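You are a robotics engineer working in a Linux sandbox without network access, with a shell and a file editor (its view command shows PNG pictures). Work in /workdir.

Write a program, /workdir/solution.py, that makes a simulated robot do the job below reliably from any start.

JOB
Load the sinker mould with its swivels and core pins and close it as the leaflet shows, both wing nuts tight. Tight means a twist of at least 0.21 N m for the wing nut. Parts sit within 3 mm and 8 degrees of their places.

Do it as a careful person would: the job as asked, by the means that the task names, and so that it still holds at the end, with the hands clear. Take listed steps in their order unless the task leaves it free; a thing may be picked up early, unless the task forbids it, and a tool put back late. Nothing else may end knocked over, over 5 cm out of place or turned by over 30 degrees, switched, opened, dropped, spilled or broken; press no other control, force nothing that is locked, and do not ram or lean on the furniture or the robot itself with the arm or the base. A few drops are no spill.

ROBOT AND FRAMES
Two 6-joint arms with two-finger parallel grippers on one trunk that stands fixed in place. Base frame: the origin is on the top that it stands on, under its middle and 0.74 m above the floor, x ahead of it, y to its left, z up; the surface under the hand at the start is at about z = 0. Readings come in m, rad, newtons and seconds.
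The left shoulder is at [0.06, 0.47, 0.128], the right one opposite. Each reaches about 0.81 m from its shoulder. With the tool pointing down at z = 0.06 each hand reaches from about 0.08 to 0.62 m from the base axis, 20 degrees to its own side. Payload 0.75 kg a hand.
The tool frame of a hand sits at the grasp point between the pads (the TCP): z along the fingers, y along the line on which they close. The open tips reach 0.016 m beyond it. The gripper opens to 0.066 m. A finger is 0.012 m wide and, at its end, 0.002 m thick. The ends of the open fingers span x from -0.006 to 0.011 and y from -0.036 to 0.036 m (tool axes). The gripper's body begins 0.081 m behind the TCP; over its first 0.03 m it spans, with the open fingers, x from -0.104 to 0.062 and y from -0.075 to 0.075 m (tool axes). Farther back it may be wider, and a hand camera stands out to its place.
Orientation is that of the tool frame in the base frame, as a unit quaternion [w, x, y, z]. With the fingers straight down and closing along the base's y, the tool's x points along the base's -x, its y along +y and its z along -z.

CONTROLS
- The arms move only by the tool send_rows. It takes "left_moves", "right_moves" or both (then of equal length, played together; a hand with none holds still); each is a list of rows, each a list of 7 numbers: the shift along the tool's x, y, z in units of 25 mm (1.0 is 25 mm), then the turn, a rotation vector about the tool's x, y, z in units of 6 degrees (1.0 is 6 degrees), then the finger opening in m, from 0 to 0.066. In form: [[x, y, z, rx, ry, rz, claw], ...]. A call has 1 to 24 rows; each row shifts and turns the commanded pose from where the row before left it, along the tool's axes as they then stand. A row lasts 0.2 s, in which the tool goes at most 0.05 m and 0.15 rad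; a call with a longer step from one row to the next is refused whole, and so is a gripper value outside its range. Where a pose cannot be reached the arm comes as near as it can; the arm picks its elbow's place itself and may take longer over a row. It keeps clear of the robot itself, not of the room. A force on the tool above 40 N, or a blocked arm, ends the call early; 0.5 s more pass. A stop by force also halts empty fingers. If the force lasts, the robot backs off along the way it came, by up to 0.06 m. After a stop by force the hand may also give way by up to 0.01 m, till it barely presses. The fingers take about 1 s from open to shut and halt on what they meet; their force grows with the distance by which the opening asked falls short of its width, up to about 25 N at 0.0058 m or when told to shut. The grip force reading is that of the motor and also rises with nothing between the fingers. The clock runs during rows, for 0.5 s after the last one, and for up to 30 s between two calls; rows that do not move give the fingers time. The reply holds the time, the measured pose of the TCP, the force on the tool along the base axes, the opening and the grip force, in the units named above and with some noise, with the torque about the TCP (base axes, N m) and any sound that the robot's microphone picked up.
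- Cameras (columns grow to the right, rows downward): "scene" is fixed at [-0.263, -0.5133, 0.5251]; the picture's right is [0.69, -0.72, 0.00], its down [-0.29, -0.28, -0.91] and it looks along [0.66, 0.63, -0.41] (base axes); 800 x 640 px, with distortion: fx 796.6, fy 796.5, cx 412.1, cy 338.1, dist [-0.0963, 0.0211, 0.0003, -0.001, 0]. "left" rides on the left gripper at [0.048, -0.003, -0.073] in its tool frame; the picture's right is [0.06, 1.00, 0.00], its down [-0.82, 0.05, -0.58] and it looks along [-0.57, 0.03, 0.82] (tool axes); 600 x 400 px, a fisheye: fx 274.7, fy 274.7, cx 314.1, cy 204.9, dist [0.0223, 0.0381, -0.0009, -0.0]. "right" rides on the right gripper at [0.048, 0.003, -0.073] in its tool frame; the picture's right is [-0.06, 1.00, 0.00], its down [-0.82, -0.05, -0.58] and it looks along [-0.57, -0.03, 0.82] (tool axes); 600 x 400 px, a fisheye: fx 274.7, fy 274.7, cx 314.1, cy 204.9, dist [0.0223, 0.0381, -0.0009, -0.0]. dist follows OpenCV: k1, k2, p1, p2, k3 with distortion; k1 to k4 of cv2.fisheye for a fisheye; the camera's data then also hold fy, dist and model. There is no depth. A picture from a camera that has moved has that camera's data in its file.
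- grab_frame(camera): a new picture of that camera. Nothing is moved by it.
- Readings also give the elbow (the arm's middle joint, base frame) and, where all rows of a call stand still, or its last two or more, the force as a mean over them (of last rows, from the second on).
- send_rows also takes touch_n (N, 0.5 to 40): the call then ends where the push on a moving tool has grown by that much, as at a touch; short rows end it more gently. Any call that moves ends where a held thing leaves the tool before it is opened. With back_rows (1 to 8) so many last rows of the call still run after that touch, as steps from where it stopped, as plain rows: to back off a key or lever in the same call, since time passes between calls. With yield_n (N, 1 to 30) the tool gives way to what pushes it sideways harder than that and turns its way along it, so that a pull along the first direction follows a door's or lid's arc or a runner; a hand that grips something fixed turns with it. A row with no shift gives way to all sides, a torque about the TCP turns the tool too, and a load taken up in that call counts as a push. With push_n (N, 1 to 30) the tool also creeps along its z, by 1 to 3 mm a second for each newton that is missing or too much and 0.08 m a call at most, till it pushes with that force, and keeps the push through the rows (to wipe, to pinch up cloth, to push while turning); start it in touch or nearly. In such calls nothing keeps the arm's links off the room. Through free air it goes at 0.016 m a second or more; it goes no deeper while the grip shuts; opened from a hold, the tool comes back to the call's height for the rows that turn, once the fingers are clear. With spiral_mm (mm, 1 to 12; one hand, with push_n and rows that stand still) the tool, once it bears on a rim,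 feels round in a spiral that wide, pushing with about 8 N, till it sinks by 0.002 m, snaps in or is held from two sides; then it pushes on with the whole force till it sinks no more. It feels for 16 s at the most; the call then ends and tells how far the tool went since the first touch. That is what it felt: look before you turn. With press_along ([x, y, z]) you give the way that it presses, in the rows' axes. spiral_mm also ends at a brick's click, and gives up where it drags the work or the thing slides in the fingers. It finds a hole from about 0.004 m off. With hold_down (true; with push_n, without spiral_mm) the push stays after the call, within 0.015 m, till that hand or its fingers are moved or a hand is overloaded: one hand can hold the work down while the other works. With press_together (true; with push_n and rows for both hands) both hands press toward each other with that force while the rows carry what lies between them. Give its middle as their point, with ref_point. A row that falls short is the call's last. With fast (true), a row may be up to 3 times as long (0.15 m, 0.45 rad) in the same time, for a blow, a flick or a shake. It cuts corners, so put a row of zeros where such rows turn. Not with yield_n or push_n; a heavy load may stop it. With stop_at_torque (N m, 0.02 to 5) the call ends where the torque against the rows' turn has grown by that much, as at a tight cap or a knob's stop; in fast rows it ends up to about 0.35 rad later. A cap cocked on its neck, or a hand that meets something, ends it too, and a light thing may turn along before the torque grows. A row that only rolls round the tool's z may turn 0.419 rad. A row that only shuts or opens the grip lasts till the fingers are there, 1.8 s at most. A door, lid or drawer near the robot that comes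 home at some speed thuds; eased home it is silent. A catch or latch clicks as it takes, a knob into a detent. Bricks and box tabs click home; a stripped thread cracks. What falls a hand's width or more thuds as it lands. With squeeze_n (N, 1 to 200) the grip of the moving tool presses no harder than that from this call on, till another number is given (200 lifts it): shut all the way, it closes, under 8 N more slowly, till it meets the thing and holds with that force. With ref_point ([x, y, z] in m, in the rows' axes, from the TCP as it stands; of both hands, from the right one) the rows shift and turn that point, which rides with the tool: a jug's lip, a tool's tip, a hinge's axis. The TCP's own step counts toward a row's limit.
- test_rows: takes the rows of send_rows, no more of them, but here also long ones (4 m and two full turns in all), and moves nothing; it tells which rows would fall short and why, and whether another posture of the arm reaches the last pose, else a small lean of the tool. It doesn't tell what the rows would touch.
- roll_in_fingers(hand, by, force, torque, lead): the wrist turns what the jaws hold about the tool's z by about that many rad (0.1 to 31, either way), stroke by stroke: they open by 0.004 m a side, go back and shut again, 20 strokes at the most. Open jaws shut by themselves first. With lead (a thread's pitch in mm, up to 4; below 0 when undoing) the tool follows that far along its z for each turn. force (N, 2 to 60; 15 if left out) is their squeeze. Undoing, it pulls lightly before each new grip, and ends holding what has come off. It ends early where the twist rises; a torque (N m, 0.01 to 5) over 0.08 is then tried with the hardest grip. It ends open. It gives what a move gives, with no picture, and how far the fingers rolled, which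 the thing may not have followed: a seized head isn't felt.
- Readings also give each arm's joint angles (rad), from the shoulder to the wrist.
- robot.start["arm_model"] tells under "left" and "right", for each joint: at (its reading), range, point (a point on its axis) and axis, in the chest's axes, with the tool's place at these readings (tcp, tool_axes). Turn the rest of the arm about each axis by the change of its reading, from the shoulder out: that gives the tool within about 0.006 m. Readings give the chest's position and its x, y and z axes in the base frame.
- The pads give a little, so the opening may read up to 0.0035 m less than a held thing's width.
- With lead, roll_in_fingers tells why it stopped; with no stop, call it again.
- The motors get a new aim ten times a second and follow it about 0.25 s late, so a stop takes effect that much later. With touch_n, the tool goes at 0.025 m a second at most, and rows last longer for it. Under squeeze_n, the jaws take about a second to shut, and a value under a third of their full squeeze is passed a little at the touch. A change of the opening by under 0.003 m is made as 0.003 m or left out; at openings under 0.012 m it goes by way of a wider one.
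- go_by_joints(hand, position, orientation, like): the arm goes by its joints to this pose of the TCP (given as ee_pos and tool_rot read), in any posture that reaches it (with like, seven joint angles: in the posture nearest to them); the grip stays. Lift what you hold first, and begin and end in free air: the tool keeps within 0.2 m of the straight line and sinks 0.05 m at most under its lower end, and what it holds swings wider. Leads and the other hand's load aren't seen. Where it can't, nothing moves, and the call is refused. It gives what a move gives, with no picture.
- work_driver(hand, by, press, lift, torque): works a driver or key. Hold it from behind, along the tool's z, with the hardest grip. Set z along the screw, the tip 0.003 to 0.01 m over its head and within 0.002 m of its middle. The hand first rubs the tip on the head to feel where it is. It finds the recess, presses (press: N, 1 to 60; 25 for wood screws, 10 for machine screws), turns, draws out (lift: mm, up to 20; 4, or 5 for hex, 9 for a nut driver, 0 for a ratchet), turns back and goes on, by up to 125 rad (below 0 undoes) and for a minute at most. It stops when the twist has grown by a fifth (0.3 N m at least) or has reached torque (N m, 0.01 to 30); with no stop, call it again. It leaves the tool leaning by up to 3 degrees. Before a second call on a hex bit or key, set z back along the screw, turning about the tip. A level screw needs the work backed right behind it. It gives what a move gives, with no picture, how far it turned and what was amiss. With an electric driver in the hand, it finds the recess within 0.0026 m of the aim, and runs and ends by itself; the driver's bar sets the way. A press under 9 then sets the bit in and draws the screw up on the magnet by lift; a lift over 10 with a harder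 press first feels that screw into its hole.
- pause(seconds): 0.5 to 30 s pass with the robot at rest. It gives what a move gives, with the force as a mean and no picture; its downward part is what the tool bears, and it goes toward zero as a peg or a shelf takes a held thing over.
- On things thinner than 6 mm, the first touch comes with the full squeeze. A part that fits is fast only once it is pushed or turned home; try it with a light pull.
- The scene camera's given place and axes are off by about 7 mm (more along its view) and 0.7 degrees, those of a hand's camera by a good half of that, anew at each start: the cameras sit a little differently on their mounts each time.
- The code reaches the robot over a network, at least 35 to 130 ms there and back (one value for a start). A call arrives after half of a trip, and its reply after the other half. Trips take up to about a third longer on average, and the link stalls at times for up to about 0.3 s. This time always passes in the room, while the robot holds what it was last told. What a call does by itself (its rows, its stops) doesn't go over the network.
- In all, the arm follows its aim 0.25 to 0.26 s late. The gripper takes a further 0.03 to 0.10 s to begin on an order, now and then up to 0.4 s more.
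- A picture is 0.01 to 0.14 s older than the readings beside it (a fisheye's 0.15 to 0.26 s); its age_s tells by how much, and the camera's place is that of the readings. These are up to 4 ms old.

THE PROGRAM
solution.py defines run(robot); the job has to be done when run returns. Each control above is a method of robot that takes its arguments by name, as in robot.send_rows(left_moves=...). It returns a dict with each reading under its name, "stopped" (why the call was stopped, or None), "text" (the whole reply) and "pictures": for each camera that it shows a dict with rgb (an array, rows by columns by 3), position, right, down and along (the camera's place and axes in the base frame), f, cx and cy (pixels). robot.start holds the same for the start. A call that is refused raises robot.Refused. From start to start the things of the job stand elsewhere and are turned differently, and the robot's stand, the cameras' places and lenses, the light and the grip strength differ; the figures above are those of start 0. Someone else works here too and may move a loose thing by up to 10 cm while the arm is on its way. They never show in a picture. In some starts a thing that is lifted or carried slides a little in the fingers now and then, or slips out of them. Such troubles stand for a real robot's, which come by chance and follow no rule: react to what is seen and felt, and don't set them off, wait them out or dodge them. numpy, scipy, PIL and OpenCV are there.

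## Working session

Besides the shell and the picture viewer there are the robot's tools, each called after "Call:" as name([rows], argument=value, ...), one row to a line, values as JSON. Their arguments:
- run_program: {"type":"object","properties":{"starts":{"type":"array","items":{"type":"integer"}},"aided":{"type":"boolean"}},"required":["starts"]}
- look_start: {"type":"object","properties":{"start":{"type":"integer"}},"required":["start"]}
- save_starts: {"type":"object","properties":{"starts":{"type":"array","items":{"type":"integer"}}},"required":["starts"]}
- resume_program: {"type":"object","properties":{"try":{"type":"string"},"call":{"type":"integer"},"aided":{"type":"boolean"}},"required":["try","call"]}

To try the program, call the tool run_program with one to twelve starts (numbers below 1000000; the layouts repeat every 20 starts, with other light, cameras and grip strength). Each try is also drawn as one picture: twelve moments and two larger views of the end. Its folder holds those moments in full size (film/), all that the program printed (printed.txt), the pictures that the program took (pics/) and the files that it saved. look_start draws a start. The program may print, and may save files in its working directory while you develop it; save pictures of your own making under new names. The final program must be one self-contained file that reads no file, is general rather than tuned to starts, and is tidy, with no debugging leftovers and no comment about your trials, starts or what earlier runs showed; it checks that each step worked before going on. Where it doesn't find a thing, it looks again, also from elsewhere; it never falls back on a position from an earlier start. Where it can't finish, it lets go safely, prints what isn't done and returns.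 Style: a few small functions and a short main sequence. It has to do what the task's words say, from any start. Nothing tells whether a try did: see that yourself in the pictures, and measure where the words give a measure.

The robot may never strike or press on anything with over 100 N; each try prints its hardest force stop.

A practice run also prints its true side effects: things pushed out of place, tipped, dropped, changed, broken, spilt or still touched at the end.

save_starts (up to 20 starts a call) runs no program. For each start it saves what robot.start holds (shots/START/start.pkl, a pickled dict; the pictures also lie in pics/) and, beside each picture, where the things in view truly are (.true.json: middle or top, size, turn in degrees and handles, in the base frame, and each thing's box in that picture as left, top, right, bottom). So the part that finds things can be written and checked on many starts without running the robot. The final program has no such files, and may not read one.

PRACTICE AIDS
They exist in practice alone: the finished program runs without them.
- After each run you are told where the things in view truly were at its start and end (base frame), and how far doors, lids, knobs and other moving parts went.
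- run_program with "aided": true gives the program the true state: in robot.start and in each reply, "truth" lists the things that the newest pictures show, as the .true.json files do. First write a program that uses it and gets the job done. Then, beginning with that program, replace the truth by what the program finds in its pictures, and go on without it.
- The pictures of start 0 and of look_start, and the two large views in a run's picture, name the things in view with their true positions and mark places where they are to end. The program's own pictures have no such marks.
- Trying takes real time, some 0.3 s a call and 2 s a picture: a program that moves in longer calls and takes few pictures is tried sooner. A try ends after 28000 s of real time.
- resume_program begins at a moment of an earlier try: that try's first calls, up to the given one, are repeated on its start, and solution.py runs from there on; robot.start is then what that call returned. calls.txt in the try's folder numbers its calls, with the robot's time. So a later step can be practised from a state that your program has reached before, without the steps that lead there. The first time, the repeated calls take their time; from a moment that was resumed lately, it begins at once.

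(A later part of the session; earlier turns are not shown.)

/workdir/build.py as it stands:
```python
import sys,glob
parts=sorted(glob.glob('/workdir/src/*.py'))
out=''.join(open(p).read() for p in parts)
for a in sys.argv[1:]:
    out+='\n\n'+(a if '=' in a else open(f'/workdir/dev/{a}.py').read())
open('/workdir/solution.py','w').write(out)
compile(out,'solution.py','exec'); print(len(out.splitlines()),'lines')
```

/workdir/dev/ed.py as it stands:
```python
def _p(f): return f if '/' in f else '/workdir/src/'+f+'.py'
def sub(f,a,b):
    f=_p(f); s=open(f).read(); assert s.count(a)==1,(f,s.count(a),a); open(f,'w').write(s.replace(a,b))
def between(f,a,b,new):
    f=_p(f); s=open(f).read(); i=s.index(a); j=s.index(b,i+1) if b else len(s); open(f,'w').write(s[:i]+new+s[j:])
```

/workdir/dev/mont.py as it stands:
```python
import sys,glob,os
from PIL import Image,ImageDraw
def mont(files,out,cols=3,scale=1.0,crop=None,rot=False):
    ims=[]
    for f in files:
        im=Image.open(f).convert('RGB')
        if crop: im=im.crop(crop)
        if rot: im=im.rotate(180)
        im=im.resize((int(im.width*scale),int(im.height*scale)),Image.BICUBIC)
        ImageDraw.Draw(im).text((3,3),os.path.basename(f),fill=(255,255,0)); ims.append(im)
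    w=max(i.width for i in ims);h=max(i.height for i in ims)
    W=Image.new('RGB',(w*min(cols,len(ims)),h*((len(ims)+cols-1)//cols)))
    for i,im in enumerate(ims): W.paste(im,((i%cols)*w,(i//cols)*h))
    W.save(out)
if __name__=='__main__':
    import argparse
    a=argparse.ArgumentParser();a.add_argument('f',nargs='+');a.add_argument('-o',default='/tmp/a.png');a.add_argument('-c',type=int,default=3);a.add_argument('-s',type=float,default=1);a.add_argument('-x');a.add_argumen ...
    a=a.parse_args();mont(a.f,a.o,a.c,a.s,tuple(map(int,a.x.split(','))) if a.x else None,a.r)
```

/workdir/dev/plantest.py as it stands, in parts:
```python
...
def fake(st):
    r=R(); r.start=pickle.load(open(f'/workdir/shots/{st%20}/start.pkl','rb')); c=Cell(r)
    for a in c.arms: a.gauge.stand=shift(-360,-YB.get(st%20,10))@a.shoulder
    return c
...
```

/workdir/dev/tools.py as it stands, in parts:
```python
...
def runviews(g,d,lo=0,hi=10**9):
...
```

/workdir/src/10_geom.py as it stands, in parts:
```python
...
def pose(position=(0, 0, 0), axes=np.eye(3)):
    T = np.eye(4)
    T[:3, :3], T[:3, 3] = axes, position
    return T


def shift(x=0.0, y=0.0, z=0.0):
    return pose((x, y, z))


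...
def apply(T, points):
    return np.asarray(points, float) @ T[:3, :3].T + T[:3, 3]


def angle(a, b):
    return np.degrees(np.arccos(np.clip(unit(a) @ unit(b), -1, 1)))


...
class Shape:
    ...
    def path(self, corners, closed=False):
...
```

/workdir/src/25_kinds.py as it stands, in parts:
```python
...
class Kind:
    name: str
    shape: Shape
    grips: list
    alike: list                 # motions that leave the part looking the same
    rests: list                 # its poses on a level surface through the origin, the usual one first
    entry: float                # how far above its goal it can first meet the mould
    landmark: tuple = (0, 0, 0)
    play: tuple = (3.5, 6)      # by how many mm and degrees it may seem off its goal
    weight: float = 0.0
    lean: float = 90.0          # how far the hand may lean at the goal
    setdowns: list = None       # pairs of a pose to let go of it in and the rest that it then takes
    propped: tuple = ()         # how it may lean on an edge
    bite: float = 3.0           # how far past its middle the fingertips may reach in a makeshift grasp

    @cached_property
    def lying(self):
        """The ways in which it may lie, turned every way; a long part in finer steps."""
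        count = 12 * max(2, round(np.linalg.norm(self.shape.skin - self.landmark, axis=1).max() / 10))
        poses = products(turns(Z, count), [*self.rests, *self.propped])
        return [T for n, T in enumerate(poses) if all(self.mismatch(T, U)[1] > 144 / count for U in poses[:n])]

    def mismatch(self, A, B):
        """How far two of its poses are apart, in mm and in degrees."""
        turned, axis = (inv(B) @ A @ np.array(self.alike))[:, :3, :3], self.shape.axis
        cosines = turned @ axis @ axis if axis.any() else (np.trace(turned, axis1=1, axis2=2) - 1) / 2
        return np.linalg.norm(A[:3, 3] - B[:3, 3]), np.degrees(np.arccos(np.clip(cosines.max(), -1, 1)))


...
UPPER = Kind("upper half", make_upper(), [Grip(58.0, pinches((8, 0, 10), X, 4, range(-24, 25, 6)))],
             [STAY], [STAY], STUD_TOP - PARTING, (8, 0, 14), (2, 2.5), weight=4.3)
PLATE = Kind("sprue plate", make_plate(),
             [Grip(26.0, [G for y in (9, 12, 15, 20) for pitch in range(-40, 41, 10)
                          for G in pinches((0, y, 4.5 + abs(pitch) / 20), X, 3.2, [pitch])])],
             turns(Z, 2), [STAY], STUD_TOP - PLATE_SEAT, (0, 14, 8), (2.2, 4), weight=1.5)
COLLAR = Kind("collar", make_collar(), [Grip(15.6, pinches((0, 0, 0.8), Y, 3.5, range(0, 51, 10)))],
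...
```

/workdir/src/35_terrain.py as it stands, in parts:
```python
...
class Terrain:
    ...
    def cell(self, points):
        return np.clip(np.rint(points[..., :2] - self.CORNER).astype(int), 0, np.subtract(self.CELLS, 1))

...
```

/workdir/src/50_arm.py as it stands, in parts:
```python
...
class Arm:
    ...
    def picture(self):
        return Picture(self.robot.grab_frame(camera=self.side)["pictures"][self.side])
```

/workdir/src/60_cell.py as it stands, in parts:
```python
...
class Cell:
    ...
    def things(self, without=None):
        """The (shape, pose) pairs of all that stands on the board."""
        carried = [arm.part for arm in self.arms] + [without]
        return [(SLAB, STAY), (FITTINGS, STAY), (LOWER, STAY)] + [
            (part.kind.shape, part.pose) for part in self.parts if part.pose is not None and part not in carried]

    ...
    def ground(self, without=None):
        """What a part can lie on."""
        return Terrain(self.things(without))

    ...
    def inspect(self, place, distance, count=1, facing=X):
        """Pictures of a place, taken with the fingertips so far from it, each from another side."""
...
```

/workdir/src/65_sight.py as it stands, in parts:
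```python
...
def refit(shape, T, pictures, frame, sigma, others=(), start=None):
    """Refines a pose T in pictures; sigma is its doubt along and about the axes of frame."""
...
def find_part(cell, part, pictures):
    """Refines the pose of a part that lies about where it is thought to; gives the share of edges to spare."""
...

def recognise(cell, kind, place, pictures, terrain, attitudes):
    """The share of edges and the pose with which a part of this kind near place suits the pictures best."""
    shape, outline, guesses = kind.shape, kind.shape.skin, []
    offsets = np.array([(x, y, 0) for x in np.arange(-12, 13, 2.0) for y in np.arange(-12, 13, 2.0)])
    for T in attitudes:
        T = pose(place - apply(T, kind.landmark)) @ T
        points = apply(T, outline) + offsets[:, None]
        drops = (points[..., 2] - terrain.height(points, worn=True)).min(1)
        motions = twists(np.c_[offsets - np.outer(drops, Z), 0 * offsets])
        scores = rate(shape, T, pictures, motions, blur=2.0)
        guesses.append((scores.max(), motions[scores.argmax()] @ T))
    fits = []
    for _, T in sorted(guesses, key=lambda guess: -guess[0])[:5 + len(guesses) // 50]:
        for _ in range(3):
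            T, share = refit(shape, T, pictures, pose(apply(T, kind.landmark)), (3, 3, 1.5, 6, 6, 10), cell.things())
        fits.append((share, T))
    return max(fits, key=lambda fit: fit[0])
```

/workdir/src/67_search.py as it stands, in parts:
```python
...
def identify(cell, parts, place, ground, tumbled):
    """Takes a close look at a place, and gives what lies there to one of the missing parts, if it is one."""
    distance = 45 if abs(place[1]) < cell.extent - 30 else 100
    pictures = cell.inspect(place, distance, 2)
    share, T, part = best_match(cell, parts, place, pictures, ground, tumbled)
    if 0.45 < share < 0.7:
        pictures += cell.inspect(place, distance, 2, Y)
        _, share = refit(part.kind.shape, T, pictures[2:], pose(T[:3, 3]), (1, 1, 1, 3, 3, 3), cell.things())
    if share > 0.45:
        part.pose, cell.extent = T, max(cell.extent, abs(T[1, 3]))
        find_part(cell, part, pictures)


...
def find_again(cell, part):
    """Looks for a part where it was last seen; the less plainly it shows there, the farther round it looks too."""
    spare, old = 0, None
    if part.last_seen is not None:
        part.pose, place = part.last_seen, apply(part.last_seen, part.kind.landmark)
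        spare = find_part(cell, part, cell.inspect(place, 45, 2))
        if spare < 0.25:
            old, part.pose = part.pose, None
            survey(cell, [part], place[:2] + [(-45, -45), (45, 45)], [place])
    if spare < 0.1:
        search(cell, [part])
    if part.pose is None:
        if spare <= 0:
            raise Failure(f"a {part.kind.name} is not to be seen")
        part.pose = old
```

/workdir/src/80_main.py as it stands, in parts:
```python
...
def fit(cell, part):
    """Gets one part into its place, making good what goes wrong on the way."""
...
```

```bash
cd /workdir; awk '$1>=385 && $1<=482' runs/038_start104/log.txt | grep -v "recog" | cut -c1-135 | head -120
```

```text
 385     glide z 50.9 miss [-2.05 -0.39 -4.1 ] rot [-0.1  0.5  0.4] push -7.1 
 385 TROUBLE-MADE ('lift', 19) sprue plate [  91.5  -255.4    41.24]
 386     grip (30.8,) -> 30.7 force 0.1
 387     grip (0,) -> 0.0 force 21.7
 387 TROUBLE dropped
 388     grip (8.0,) -> 7.9 force 0.1
 389     glide z 83.1 miss [-1.31  0.34 -1.11] rot [0.2 0.  0.3] push -5.6 
 391 look right 0.43 tip [  91.2 -297.7   85.5] corr [0. 0. 0.] open 66.0
 393 look right 0.47 tip [  94.9 -248.5   87.1] corr [ 3.84 -0.37  0.49] open 66.0
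 393   scan [-2.00 0.00 0.00 | -0.0 -0.0 0.9]
 393   refit 0.24 d [0.11 0.18 -0.08 | -0.5 1.1 0.4] at [  93.28 -254.82   26.22] tilt 2.3 2.3
 395 look right 0.68 tip [  46.6 -312.9  149.7] corr [-1.98 -0.04 -0.45] open 66.0
 397 look right 0.62 tip [  99.3 -228.7  149.9] corr [-1.09 -0.44  0.32] open 66.0
 399 look right 0.60 tip [  92.8 -290.4   90.9] corr [0.43 0.02 0.55] open 66.0
 401 look right 0.65 tip [  90.1 -248.1   86.1] corr [-0.17 -0.1  -0.39] open 66.0
 403 look right 0.65 tip [ 111.6 -283.1   86.2] corr [-0.91  0.69 -0.05] open 66.0
 405 look right 0.66 tip [  75.7 -263.3   79.6] corr [ 0.22 -0.35 -0.18] open 66.0
 405   refit 0.71 d [-0.50 0.24 0.16 | 0.1 2.2 -0.2] at [  92.83 -283.41   26.4 ] tilt 10.6 10.6
 405   refit 0.63 d [-0.40 0.13 0.26 | -0.1 1.5 -0.1] at [  92.93 -283.51   26.5 ] tilt 11.3 11.3
 405 STATE found
 405 === plan sprue plate right w 26 tilt 23 q [ 0.7  0.5 -0.  -0.4  1.2 -0.7]
 407 look right 0.52 tip [  46.2 -233.2   71. ] corr [ 0.19 -0.24 -0.2 ] open 34.9
 407   scan [-0.00 1.00 -0.00 | 0.0 0.0 -0.9]
 407   refit 0.68 d [0.57 -0.47 0.44 | 1.1 0.1 0.9] at [  93.51 -282.98   26.94] tilt 11.2 11.2
 408     glide z 68.3 miss [-1.24  1.    0.47] rot [0.3 0.3 0.2] push -1.3 
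 409     glide z 53.3 miss [-1.79  0.55  0.28] rot [0.3 0.2 0.3] push 2.2 
 410 look right 0.62 tip [  90.7 -262.    53.7] corr [0.28 0.27 0.18] open 34.9
 410   refit 0.65 d [-0.21 -0.10 -0.03 | -0.6 1.1 -0.3] at [  93.3  -283.08   26.91] tilt 10.2 10.2
 410   agree 0.62
 416     sink z 37.1 miss [ 0.18 -0.37 -0.09] rot [ 0.8 -1.1 -0.2] push 2.3 True
 418     sink z 33.4 miss [ 0.27 -1.25 -0.47] rot [ 0.4 -1.1 -0. ] push 3.4 True
 419     grip (0,) -> 26.6 force 28.9
 420     glide z 62.5 miss [-2.58 -0.76 -3.98] rot [-0.   0.4  0.2] push -7.0 
 421 look right 0.62 tip [  89.6 -264.4   58.3] corr [-0.09  0.12 -0.24] open 26.4
 421   refit 0.63 d [-0.09 -0.40 0.20 | -4.6 0.1 0.7] at [19.55  0.06 22.48] tilt 159.9 5.2
 421   = dest [42.  0. 52.] True part tilt 0 tilt 20 q [ 0.8  0.7 -0.5  0.3  1.2  2.3]
 425 look right 0.75 tip [ 45.6 -22.4 125. ] corr [ 0.22 -0.09  1.41] open 26.4
 425   agree 0.73
 425   refit 0.74 d [-0.02 -0.02 0.16 | 0.2 0.1 -0.1] at [19.48 -0.01 22.56] tilt 160.1 4.9
 426     glide z 100.0 miss [ 0.74 -2.52 -2.  ] rot [-0.2  0.  -0.4] push 2.1 
 427 look right 0.72 tip [ 42.9 -21.7  97.9] corr [-0.29 -0.07 -0.09] open 26.4
 427   agree 0.75
 427   refit 0.75 d [0.02 -0.01 0.13 | -0.2 -0.0 0.0] at [19.43  0.   22.69] tilt 160.1 5.1
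 429     sink z 83.3 miss [-2.19 -2.11 -3.01] rot [-1.2  0.7  0.2] push -3.7 True
 430     glide z 110.1 miss [-1.41 -1.82 -5.29] rot [-0.4  0.2  0. ] push -4.2 
 431     glide z 99.1 miss [-1.34 -2.19 -0.79] rot [-0.3  0.1  0.1] push 1.8 
 435     sink z 83.3 miss [-0.27 -0.04 -0.37] rot [-0.2  0.  -0.1] push 1.0 True
 440     sink z 74.3 miss [-0.95 -0.55 -1.35] rot [-0.3 -0.2  0.2] push 3.5 True
 441 look right 0.69 tip [ 41.8 -19.6  78.8] corr [ 0.22  0.06 -0.09] open 26.2
 441   agree 0.42
 441 SLID? 1
 441   scan [0.00 -0.00 1.00 | -0.0 -5.4 0.0]
 441   refit 0.74 d [0.16 0.03 0.21 | 1.2 -5.5 0.5] at [18.35 -0.1  24.39] tilt 155.0 3.8
 441 TILTED
 442 WIGGLE
 442     sink z 71.3 miss [-1.78 -2.75 -1.59] rot [-0.5  0.5  0.5] push -1.5 True
 443 look right 0.68 tip [ 40.6 -21.7  75.5] corr [-0.3   0.09 -0.23] open 26.0
 443   agree 0.28
 443 SLID? 1
 443   scan [-0.00 -0.00 1.00 | 0.0 -8.9 0.0]
 443   refit 0.77 d [0.50 0.41 -0.16 | 1.0 -8.2 1.2] at [18.04  0.49 24.69] tilt 152.3 3.8
 443 TILTED
 443   PECK sprue plate entry 28.0 17.2!
 444     glide z 112.1 miss [-0.33 -2.59 -5.43] rot [-0.6  0.3  0.1] push -6.8 
 445 look right 0.72 tip [ 41.7 -21.6 106.7] corr [-0.39  0.06 -0.05] open 26.0
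 445 SLID? 1
 446     glide z 114.7 miss [-0.22 -2.19 -4.49] rot [-0.5  0.2  0.1] push -0.7 
 447 look right 0.79 tip [ 34.3 -24.  110.3] corr [ 0.76 -0.13  0.17] open 26.0
 447 SLID? 2
 447   scan [0.00 -0.00 1.00 | 0.0 -9.8 0.0]
 447   refit 0.78 d [0.46 0.36 -0.04 | 2.0 -8.3 1.6] at [17.98  0.32 24.83] tilt 152.3 2.9
 449 look right 0.73 tip [ 40.4 -19.8 108.5] corr [-0.12  0.15  0.65] open 25.8
 449   agree 0.77
 449   refit 0.78 d [-0.00 0.01 -0.01 | 0.3 0.0 -0.0] at [17.99  0.3  24.82] tilt 152.4 2.6
 450     glide z 99.9 miss [-2.25 -1.29 -2.74] rot [-0.6  0.1  0.5] push 0.6 
 451 look right 0.68 tip [ 40.1 -21.4  97.4] corr [ 0.22 -0.62  0.24] open 25.8
 451   agree 0.79
 451   refit 0.78 d [0.01 0.02 -0.01 | -0.1 -0.0 0.0] at [17.99  0.32 24.82] tilt 152.4 2.7
 458     sink z 83.3 miss [ 0.78 -1.25  0.15] rot [-0.2 -0.6 -0.3] push 0.2 True
 459     glide z 109.9 miss [-2.59 -2.5  -8.69] rot [-0.8  0.3  0.3] push -6.4 
 460     glide z 98.9 miss [-1.96 -1.11  0.19] rot [-0.3 -0.1  0.5] push 0.6 
 465     sink z 83.3 miss [ 0.3  -0.48 -0.29] rot [-0.1 -0.3 -0.1] push 2.6 True
 471     sink z 74.3 miss [0.24 0.48 0.05] rot [ 0.  -0.5  0. ] push 3.5 True
 472 look right 0.71 tip [ 41.5 -18.6  79.3] corr [-0.72  0.44 -0.64] open 25.6
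 472   agree 0.39
 472 SLID? 1
 472   scan [0.00 -0.00 0.00 | -0.0 -4.5 0.0]
 472   refit 0.79 d [0.20 0.14 -0.16 | 0.6 -5.1 -0.0] at [16.88  0.31 25.89] tilt 147.4 2.0
 472 TILTED
 473 WIGGLE
 473     sink z 71.3 miss [-6.4   2.13 -2.55] rot [0.  0.1 1.2] push 1.0 True
 474 look right 0.68 tip [ 36.2 -17.3  74.3] corr [0.13 0.11 0.01] open 25.6
 474   agree 0.29
 474 SLID? 1
 474   scan [0.00 -0.00 0.00 | -0.0 -8.0 0.0]
 474   refit 0.84 d [0.34 0.20 -0.22 | 0.1 -8.7 -0.2] at [16.01  0.43 26.64] tilt 143.7 2.3
 474 TILTED
 474   PECK sprue plate entry 28.0 16.5!
 475     glide z 111.9 miss [-2.77 -0.72 -7.34] rot [-0.8  0.6  0.4] push -6.8 
 476 look right 0.73 tip [ 39.7 -20.1 104.4] corr [ 0.37  0.17 -0.17] open 25.6
 476 SLID? 1
 477     glide z 112.4 miss [ 0.29 -2.65 -5.29] rot [-0.4  0.   0.2] push -2.2 
 478 look right 0.73 tip [ 32. -23. 107.] corr [ 0.01 -0.31 -0.08] open 25.6
 478 SLID? 2
 478   scan [0.00 -0.00 1.00 | -0.0 -6.3 0.0]
 478   refit 0.85 d [0.17 0.12 0.03 | 0.4 -8.3 -0.0] at [15.96  0.32 26.8 ] tilt 144.2 2.1
 480 look right 0.73 tip [ 39.8 -19.3 108.4] corr [-0.03  0.11  0.01] open 25.6
 480   agree 0.89
 480   refit 0.88 d [0.01 -0.00 -0.11 | 0.2 -0.2 0.0] at [15.97  0.29 26.76] tilt 144.0 1.9
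 481     glide z 99.7 miss [-4.01 -1.3  -1.85] rot [-0.5  0.1  0.5] push 0.2 
 482 look right 0.74 tip [ 37.8 -20.7  98. ] corr [-0.12  0.31  0.19] open 25.6
 482   agree 0.89
 482   refit 0.89 d [0.01 0.02 -0.06 | -0.1 -0.0 -0.0] at [16.    0.31 26.71] tilt 143.9 1.9
```

```bash
cd /workdir; ls runs/038_start104/o04*.jpg | tr '\n' ' '; python3 dev/mont.py -c 3 -s 0.55 runs/038_start104/o04{22,24,26,41,43,47}.jpg
```

```text
runs/038_start104/o0401.jpg runs/038_start104/o0403.jpg runs/038_start104/o0405.jpg runs/038_start104/o0407.jpg runs/038_start104/o0410.jpg runs/038_start104/o0421.jpg runs/038_start104/o0425.jpg runs/038_start104/o0427.jpg runs/038_start104/o0441.jpg runs/038_start104/o0443.jpg runs/038_start104/o0445.jpg runs/038_start104/o0447.jpg runs/038_start104/o0449.jpg runs/038_start104/o0451.jpg runs/038_start104/o0472.jpg runs/038_start104/o0474.jpg runs/038_start104/o0476.jpg runs/038_start104/o0478.jpg runs/038_start104/o0480.jpg runs/038_start104/o0482.jpg Traceback (most recent call last):
  File "/workdir/dev/mont.py", line 18, in <module>
    a=a.parse_args();mont(a.f,a.o,a.c,a.s,tuple(map(int,a.x.split(','))) if a.x else None,a.r)
                     ~~~~^^^^^^^^^^^^^^^^^^^^^^^^^^^^^^^^^^^^^^^^^^^^^^^^^^^^^^^^^^^^^^^^^^^^^
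  File "/workdir/dev/mont.py", line 6, in mont
    im=Image.open(f).convert('RGB')
       ~~~~~~~~~~^^^
    fp = builtins.open(filename, "rb")
FileNotFoundError: [Errno 2] No such file or directory: 'runs/038_start104/o0422.jpg'
```

```bash
cd /workdir; python3 dev/mont.py -c 3 -s 0.55 runs/038_start104/o0{393,405,410,427,441,443}.jpg; awk '$1>=383 && $1<=406' runs/038_start104/log.txt | grep "recog" | cut -c1-135 | head; awk '$1>=640 && $1<=800' runs/038_start104/log.txt | grep -v "glide\|recog\|scan\|agree" | cut -c1-135 | head -90
```

```text
 397  recog sprue plate [  95. -269.   34.] 2 78 0.80 [  93.1 -255.3   25.5] tilt 11
 401  recog sprue plate [  95. -269.   34.] 2 78 0.60 [  93.3 -283.6   26.2] tilt 13
 640     grip (43.5,) -> 43.7 force 0.1
 644 look left 0.62 tip [ 13.    1.8 129.9] corr [-0.27  0.95 -0.07] open 66.0
 646 look left 0.65 tip [ 39.3  39.9 121.7] corr [ 0.47 -1.05  0.48] open 66.0
 646   refit 0.26 d [-0.19 0.10 0.90 | 0.6 -0.2 0.9] at [41.81  0.1  55.9 ] tilt 0.6 0.2
 646   refit 0.19 d [-0.29 -0.22 -0.33 | 0.8 -0.2 0.1] at [41.71 -0.22 62.67] tilt 0.8 0.2
 646   refit 0.17 d [-0.30 -0.39 0.20 | -0.3 -0.6 -0.1] at [41.7  -0.39 67.2 ] tilt 0.7 0.6
 648 look left 0.77 tip [-37.1 -10.2 149.5] corr [-0.23  0.72 -1.04] open 66.0
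 650 look left 0.73 tip [ 51.5  74.1 142.6] corr [-0.91 -0.02  0.77] open 66.0
 652 look left 0.74 tip [ 12.6  15.6 128.3] corr [ 0.15 -0.11 -0.28] open 66.0
 654 look left 0.70 tip [ 51.5  39.8 128.7] corr [0.06 0.31 0.03] open 66.0
 654   refit 0.79 d [0.05 -1.09 -0.03 | 0.3 -0.1 0.1] at [ 38.94 -25.11  77.21] tilt 170.5 -0.1
 654 STATE found
 654 === plan sprue plate right w 26 tilt 25 q [ 1.   0.6 -0.3 -0.2  0.9 -0.5]
 657 look right 0.75 tip [ 57.6 -16.  135.3] corr [ 0.48 -1.09 -0.59] open 34.7
 657   refit 0.38 d [0.02 -1.55 -0.83 | 0.1 -1.0 0.3] at [ 38.96 -26.65  76.37] tilt 170.5 -1.1
 660 look right 0.77 tip [ 38.1 -16.6  87.9] corr [-0.04  0.33  0.01] open 34.7
 660   refit 0.63 d [-0.08 1.34 -0.17 | 0.4 -0.8 0.2] at [ 38.88 -25.31  76.21] tilt 170.8 -1.9
 666     sink z 71.0 miss [-0.47  1.11 -0.7 ] rot [-0.4  0.8  0.2] push 3.0 True
 667     sink z 67.3 miss [-0.72 -0.32  0.07] rot [-0.7  0.7  0.2] push 2.3 True
 668     grip (0,) -> 26.7 force 27.9
 670 look right 0.76 tip [ 35.7 -17.2  90.6] corr [ 0.07  0.02 -0.15] open 26.7
 670   refit 0.39 d [2.37 -0.12 0.11 | -0.7 -2.3 1.0] at [14.84 -3.61  1.21] tilt 29.6 -20.0
 670   = dest [-111.39  -14.84   69.82] False part tilt 150 tilt 0 q [ 1.2  0.6 -0.4  0.   1.4 -0.4]
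 672 look right 0.76 tip [-115.5   -5.3   97.1] corr [-0.05 -1.06  0.86] open 26.7
 672 SLID? 1
 674 look right 0.75 tip [-124.2   -6.6  102.5] corr [-0.13  0.15 -0.27] open 26.7
 674   refit 0.53 d [0.31 0.33 0.01 | 0.7 -0.3 -0.4] at [15.16 -3.14  1.37] tilt 28.8 -19.2
 676 look right 0.74 tip [-117.7   -3.7   74.7] corr [-0.02  0.01 -0.04] open 26.7
 676   refit 0.60 d [-1.95 0.55 0.05 | 0.1 1.2 0.7] at [13.29 -2.49  0.2 ] tilt 29.9 -19.3
 680     sink z 21.5 miss [-0.49 -0.44  0.46] rot [-0.8 -0.  -0.1] push 1.2 True
 682     sink z 18.8 miss [-0.21 -0.05  0.36] rot [-0.8 -0.  -0. ] push 0.9 True
 682   PECK sprue plate entry 0 0.7
 683     grip (35.2,) -> 34.7 force 0.1
 685 look right 0.66 tip [-113.7   -5.3   89.3] corr [ 0.13 -0.09 -0.56] open 34.7
 687 look right 0.67 tip [-154.5   -5.8  118.4] corr [-0.04  0.2   0.62] open 34.7
 687   refit 0.17 d [-0.91 0.43 0.38 | -0.5 -0.2 0.0] at [-113.31  -17.41   70.19] tilt 150.2 19.7
 687 TROUBLE the sprue plate is not where it was
 688     grip (42.7,) -> 42.8 force 0.0
 691 look right 0.71 tip [-101.4  -21.4  116.6] corr [0.14 0.09 0.18] open 65.7
 693 look right 0.65 tip [-139.7    2.2  117. ] corr [-0.17  0.05  0.14] open 65.7
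 693   refit 0.09 d [-0.21 -0.79 -0.06 | -0.1 -0.4 0.1] at [-117.52  -20.2    70.13] tilt 150.5 19.3
 695 look right 0.76 tip [-163.4  -53.5  148.8] corr [ 0.32  0.64 -0.53] open 65.7
 697 look right 0.74 tip [-107.3   13.2  150.6] corr [-0.21 -1.32 -0.06] open 65.7
 699 look right 0.77 tip [-102.2  -21.   115.3] corr [0.15 0.49 0.42] open 65.7
 701 TROUBLE-GAVEUP call limit
 702 === plan collar right w 16 tilt 13 q [ 0.8  0.8 -0.7  0.   1.2 -0.1]
 704 look right 0.76 tip [ 97.5 -63.6  81.5] corr [0.15 0.78 0.45] open 24.4
 704   refit 0.95 d [0.08 0.14 -0.01 | 0.3 -0.1 0.0] at [144.27 -72.8   22.52] tilt 3.8 -3.7
 707 look right 0.66 tip [142.9 -72.3  46.7] corr [ 0.34 -0.03 -0.64] open 24.4
 707   refit 0.88 d [0.15 -0.01 -0.18 | -0.2 -0.3 -0.0] at [144.42 -72.81  22.34] tilt 3.8 -3.8
 712     sink z 27.6 miss [-1.8  -1.78 -2.58] rot [-0.2  0.2 -0.2] push 0.3 True
 719     sink z 27.6 miss [ 0.06 -0.38 -1.69] rot [-0.1 -0.  -0.1] push 2.5 True
 723     sink z 23.9 miss [1.01 0.58 0.59] rot [ 0.2 -0.4 -0.2] push 7.8 False
 724     grip (0,) -> 14.9 force 28.3
 725 TROUBLE-MADE ('lift', 33) collar [144.78 -76.23  54.61]
 726     grip (19.9,) -> 19.9 force 0.0
 727     grip (0,) -> 0.0 force 22.0
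 727 TROUBLE dropped
 728     grip (8.0,) -> 7.9 force 0.0
 731 look right 0.64 tip [138.6 -98.3  63.1] corr [ 0.01 -0.12 -0.11] open 65.5
 733 look right 0.68 tip [117.3 -58.7  81.6] corr [-0.21 -0.16  0.22] open 65.5
 733   refit 0.92 d [-0.17 0.22 -0.24 | -0.7 0.4 -0.0] at [145.25 -76.59  22.1 ] tilt 3.1 -3.1
 733 === plan collar right w 16 tilt 13 q [ 0.8  0.8 -0.7  0.   1.2 -0.1]
 735 look right 0.75 tip [ 95.2 -63.2  72.7] corr [-0.4   0.05  0.18] open 24.9
 735   refit 0.79 d [0.16 0.30 -0.08 | 0.1 0.4 0.0] at [145.41 -76.29  22.02] tilt 2.9 -2.9
 738 look right 0.66 tip [141.7 -76.2  40.7] corr [ 0.65 -0.06 -0.46] open 24.9
 738   refit 0.85 d [-0.08 -0.11 0.04 | -0.4 -0.4 -0.0] at [145.32 -76.4   22.06] tilt 2.8 -2.8
 744     sink z 27.3 miss [-0.02 -0.43 -3.12] rot [ 0.1  0.5 -0. ] push 2.6 True
 755     sink z 23.6 miss [0.98 0.17 0.48] rot [ 0.7 -0.  -0.2] push 7.9 False
 756     grip (0,) -> 14.9 force 28.0
 758 look right 0.69 tip [147.2 -79.5  53. ] corr [-0.05  0.12 -0.3 ] open 14.9
 758 SLID? 1
 760 look right 0.77 tip [137.7 -80.9  60.2] corr [-0.06  0.04 -0.03] open 14.9
 760 SLID? 2
 760   refit 0.85 d [-1.37 -0.34 1.31 | -0.4 6.2 0.1] at [ 3.64 -0.33 13.73] tilt 163.2 -16.8
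 760   = dest [-115.    50.    22.5] False part tilt 0 tilt 17 q [ 1.3  0.6 -0.3  0.   0.9 -0.1]
 762 look right 0.68 tip [-115.2   49.1   63.6] corr [-0.23 -0.49  0.21] open 14.9
 762   refit 0.80 d [-0.01 0.03 0.02 | -0.4 0.2 0.4] at [ 3.63 -0.27 13.75] tilt 163.0 -17.0
 764 look right 0.63 tip [-116.1   47.4   40.5] corr [-0.26  0.09 -0.26] open 14.9
 764   refit 0.82 d [0.01 0.00 -0.00 | -0.0 0.3 0.0] at [ 3.66 -0.27 13.75] tilt 162.7 -17.3
 769     sink z 19.5 miss [-0.03  1.62  5.12] rot [-0.   0.1  0.1] push 7.1 False
 771     sink z 18.3 miss [0.48 3.7  6.22] rot [ 0.8 -0.2 -0. ] push 12.1 False
 771   PECK collar entry 0 6.5
 772     grip (23.4,) -> 23.7 force 0.1
 774 look right 0.64 tip [-110.6   49.9   60.2] corr [ 0.11  0.11 -0.  ] open 23.8
 776 look right 0.67 tip [-152.1   58.8   91.2] corr [ 0.02 -0.15  0.27] open 23.8
 776   refit 0.44 d [-0.44 -0.13 0.29 | 1.2 -0.8 0.0] at [-114.44   51.87   22.79] tilt 1.5 -1.4
 776 === plan collar left w 16 tilt 2 q [-1.2  0.5 -0.   0.   1.1  0.4]
 779 look left 0.69 tip [-155.7   35.7   74.6] corr [-0.31 -0.78 -0.7 ] open 24.6
 779   refit 0.57 d [-0.10 -0.35 0.30 | -0.6 -0.3 -0.0] at [-112.54   50.52   22.8 ] tilt 0.7 -0.6
```

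View /tmp/a.png

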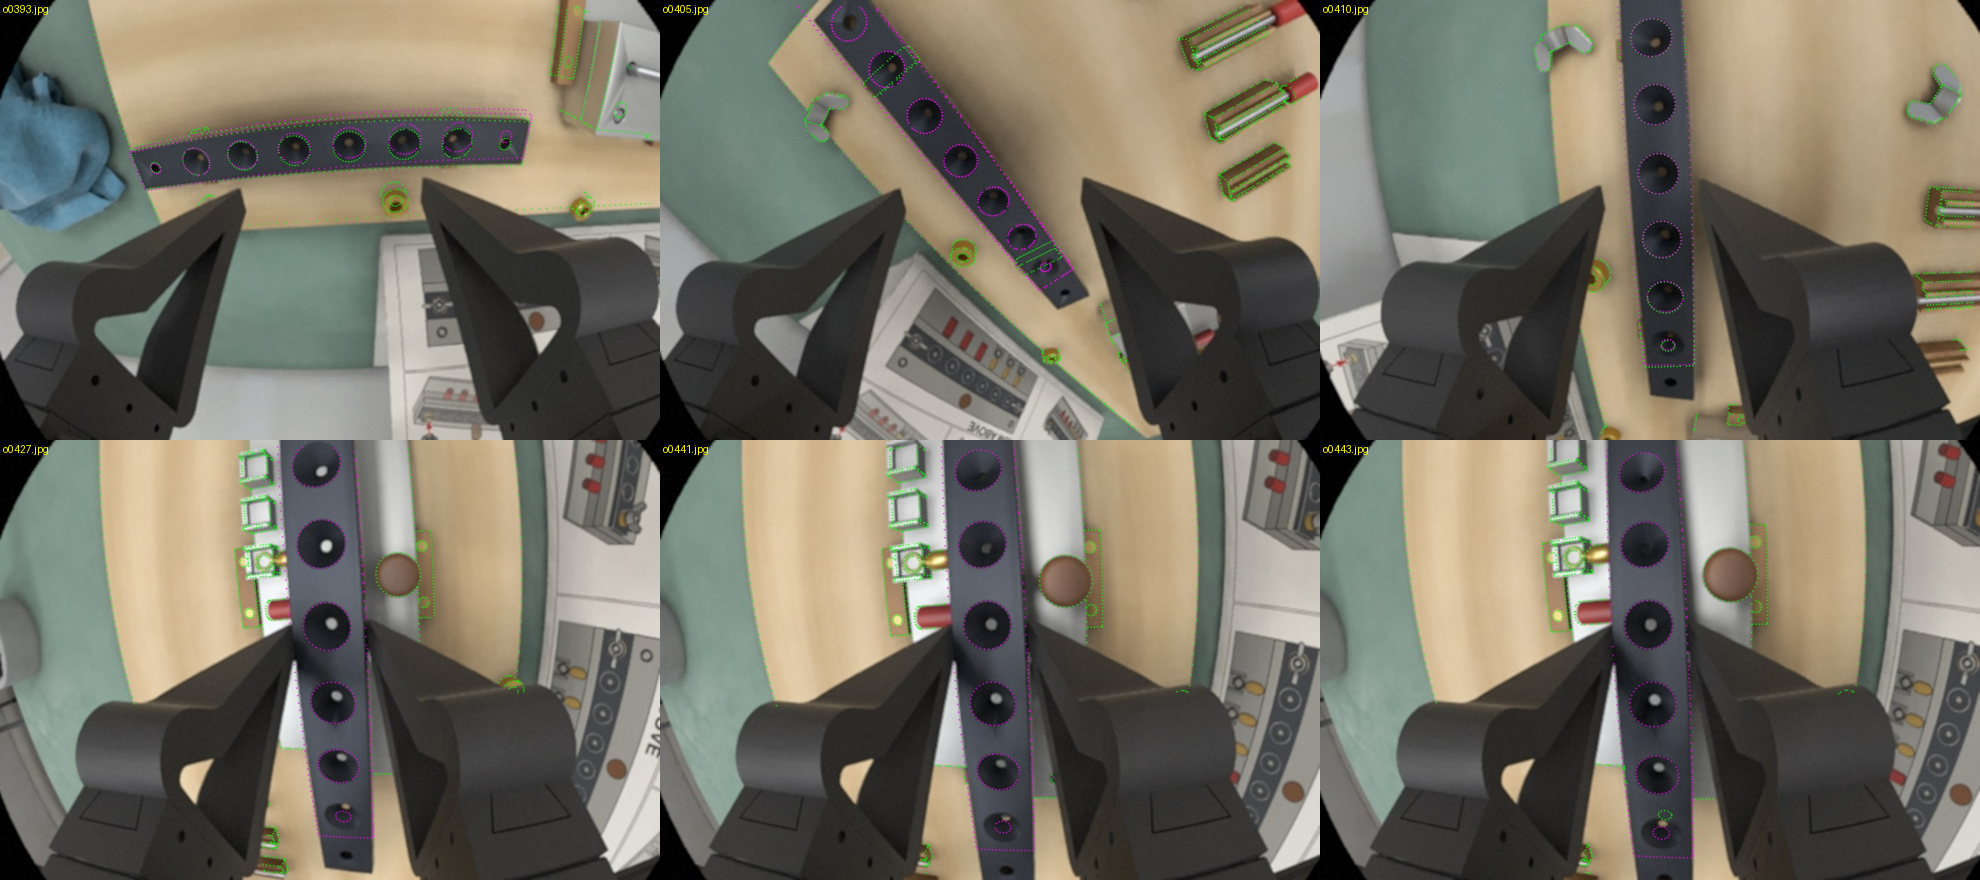

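```bash
cd /workdir; python3 - <<'EOF'
import sys; sys.path.insert(0,'dev')
from ed import *
sub('67_search','''        part.pose, place = part.last_seen, apply(part.last_seen, part.kind.landmark)
        spare = find_part(cell, part, cell.inspect(place, 45, 2))
''','''        place = apply(part.last_seen, part.kind.landmark)
        pictures = cell.inspect(place, 45, 2)
        part.pose = part.last_seen
        spare = find_part(cell, part, pictures)
''')
sub('67_search','(1, 1, 1, 3, 3, 3), cell.things())','(1, 1, 1, 2, 2, 3), cell.things())')
between('65_sight','''    fits = []
    for _, T in sorted(guesses''','''    return max(fits, key=lambda fit: fit[0])''','''    fits = [home_in(cell, kind, T, pictures) for _, T in sorted(guesses, key=lambda guess: -guess[0])[:5 + len(guesses) // 50]]
    _, T = max(fits, key=lambda fit: fit[0])
    fits += [home_in(cell, kind, T @ shift(y=y), pictures) for y in kind.repeats]
''')
sub('65_sight','''def recognise(''','''def home_in(cell, kind, T, pictures):
    """The share of edges and the pose that a rough guess T leads to; a heavy part is taken to lie about level."""
    tilt = 1 if kind.weight else 6
    for _ in range(3):
        T, share = refit(kind.shape, T, pictures, pose(apply(T, kind.landmark)), (3, 3, 1.5, tilt, tilt, 10), cell.things())
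    return share, T


def recognise(''')
sub('25_kinds','''    bite: float''','''    repeats: tuple = ()         # shifts along it after which much of it looks the same
    bite: float''')
sub('25_kinds','(2, 2.5), weight=4.3)','(2, 2.5), weight=4.3, repeats=(-56, -28, 28, 56))')
sub('25_kinds','(2.2, 4), weight=1.5)','(2.2, 4), weight=1.5, repeats=(-56, -28, 28, 56))')
EOF
sed -n '/^def home_in/,$p' src/65_sight.py
cat > /tmp/t.py <<'EOF'
import sys; sys.path.insert(0,'/workdir/dev')
from plantest import *
import plantest
g=vars(plantest)
V={v['n']:v for v in runviews(g,'/workdir/runs/038_start104')}
c=fake(104)
for p,P in zip(c.parts,V[399]['poses']): p.pose=P
for pair in ((395,397),(399,401),(403,405)):
    pics=[picture(g,V[n]) for n in pair]
    for pl in ((95,-269,34),(95,-300,34),(90,-200,30)):
        t=time.time(); s,T=recognise(c,PLATE,np.array(pl,float),pics,c.ground(),PLATE.lying); print(pair,'%.2f'%s,T[:3,3],angle(T[:3,2],Z),time.time()-t)
EOF
python3 /tmp/t.py
```

```text
def home_in(cell, kind, T, pictures):
    """The share of edges and the pose that a rough guess T leads to; a heavy part is taken to lie about level."""
    tilt = 1 if kind.weight else 6
    for _ in range(3):
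        T, share = refit(kind.shape, T, pictures, pose(apply(T, kind.landmark)), (3, 3, 1.5, tilt, tilt, 10), cell.things())
    return share, T


def recognise(cell, kind, place, pictures, terrain, attitudes):
    """The share of edges and the pose with which a part of this kind near place suits the pictures best."""
    shape, outline, guesses = kind.shape, kind.shape.skin, []
    offsets = np.array([(x, y, 0) for x in np.arange(-12, 13, 2.0) for y in np.arange(-12, 13, 2.0)])
    for T in attitudes:
        T = pose(place - apply(T, kind.landmark)) @ T
        points = apply(T, outline) + offsets[:, None]
        drops = (points[..., 2] - terrain.height(points, worn=True)).min(1)
        motions = twists(np.c_[offsets - np.outer(drops, Z), 0 * offsets])
        scores = rate(shape, T, pictures, motions, blur=2.0)
        guesses.append((scores.max(), motions[scores.argmax()] @ T))
    fits = [home_in(cell, kind, T, pictures) for _, T in sorted(guesses, key=lambda guess: -guess[0])[:5 + len(guesses) // 50]]
    _, T = max(fits, key=lambda fit: fit[0])
    fits += [home_in(cell, kind, T @ shift(y=y), pictures) for y in kind.repeats]
    return max(fits, key=lambda fit: fit[0])
(395, 397) 0.60 [  92.01 -255.26   25.85] 0.7769382429186504 2.4810400009155273
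(395, 397) 0.60 [  91.97 -255.26   25.86] 1.2242137545112914 2.273533344268799
(395, 397) 0.63 [  92.17 -255.27   25.78] 1.5917191357153238 2.301693916320801
(399, 401) 0.59 [  91.46 -255.56   26.11] 0.45076598214543917 2.3345203399658203
(399, 401) 0.59 [  91.45 -255.56   26.11] 0.559508619260036 2.268674373626709
(399, 401) 0.59 [  91.46 -255.56   26.11] 0.4503159027461608 2.2084758281707764
(403, 405) 0.77 [  91.4  -255.33   25.78] 0.42930938642046934 2.1956770420074463
(403, 405) 0.76 [  91.38 -255.34   25.79] 0.28582901833747937 2.2289209365844727
(403, 405) 0.77 [  91.44 -255.33   25.74] 0.5925693751812735 2.2875137329101562
```

```bash
cd /workdir; python3 build.py dbg drop "WHICH=(0,2,5,1,3,6)" "MODES=('way',)" "LIMIT=900" && python3 dev/smoke.py
```

```text
1956 lines
undefined: set()
unknown attrs: set()
unused: {'load_state', '_RNG'}
```

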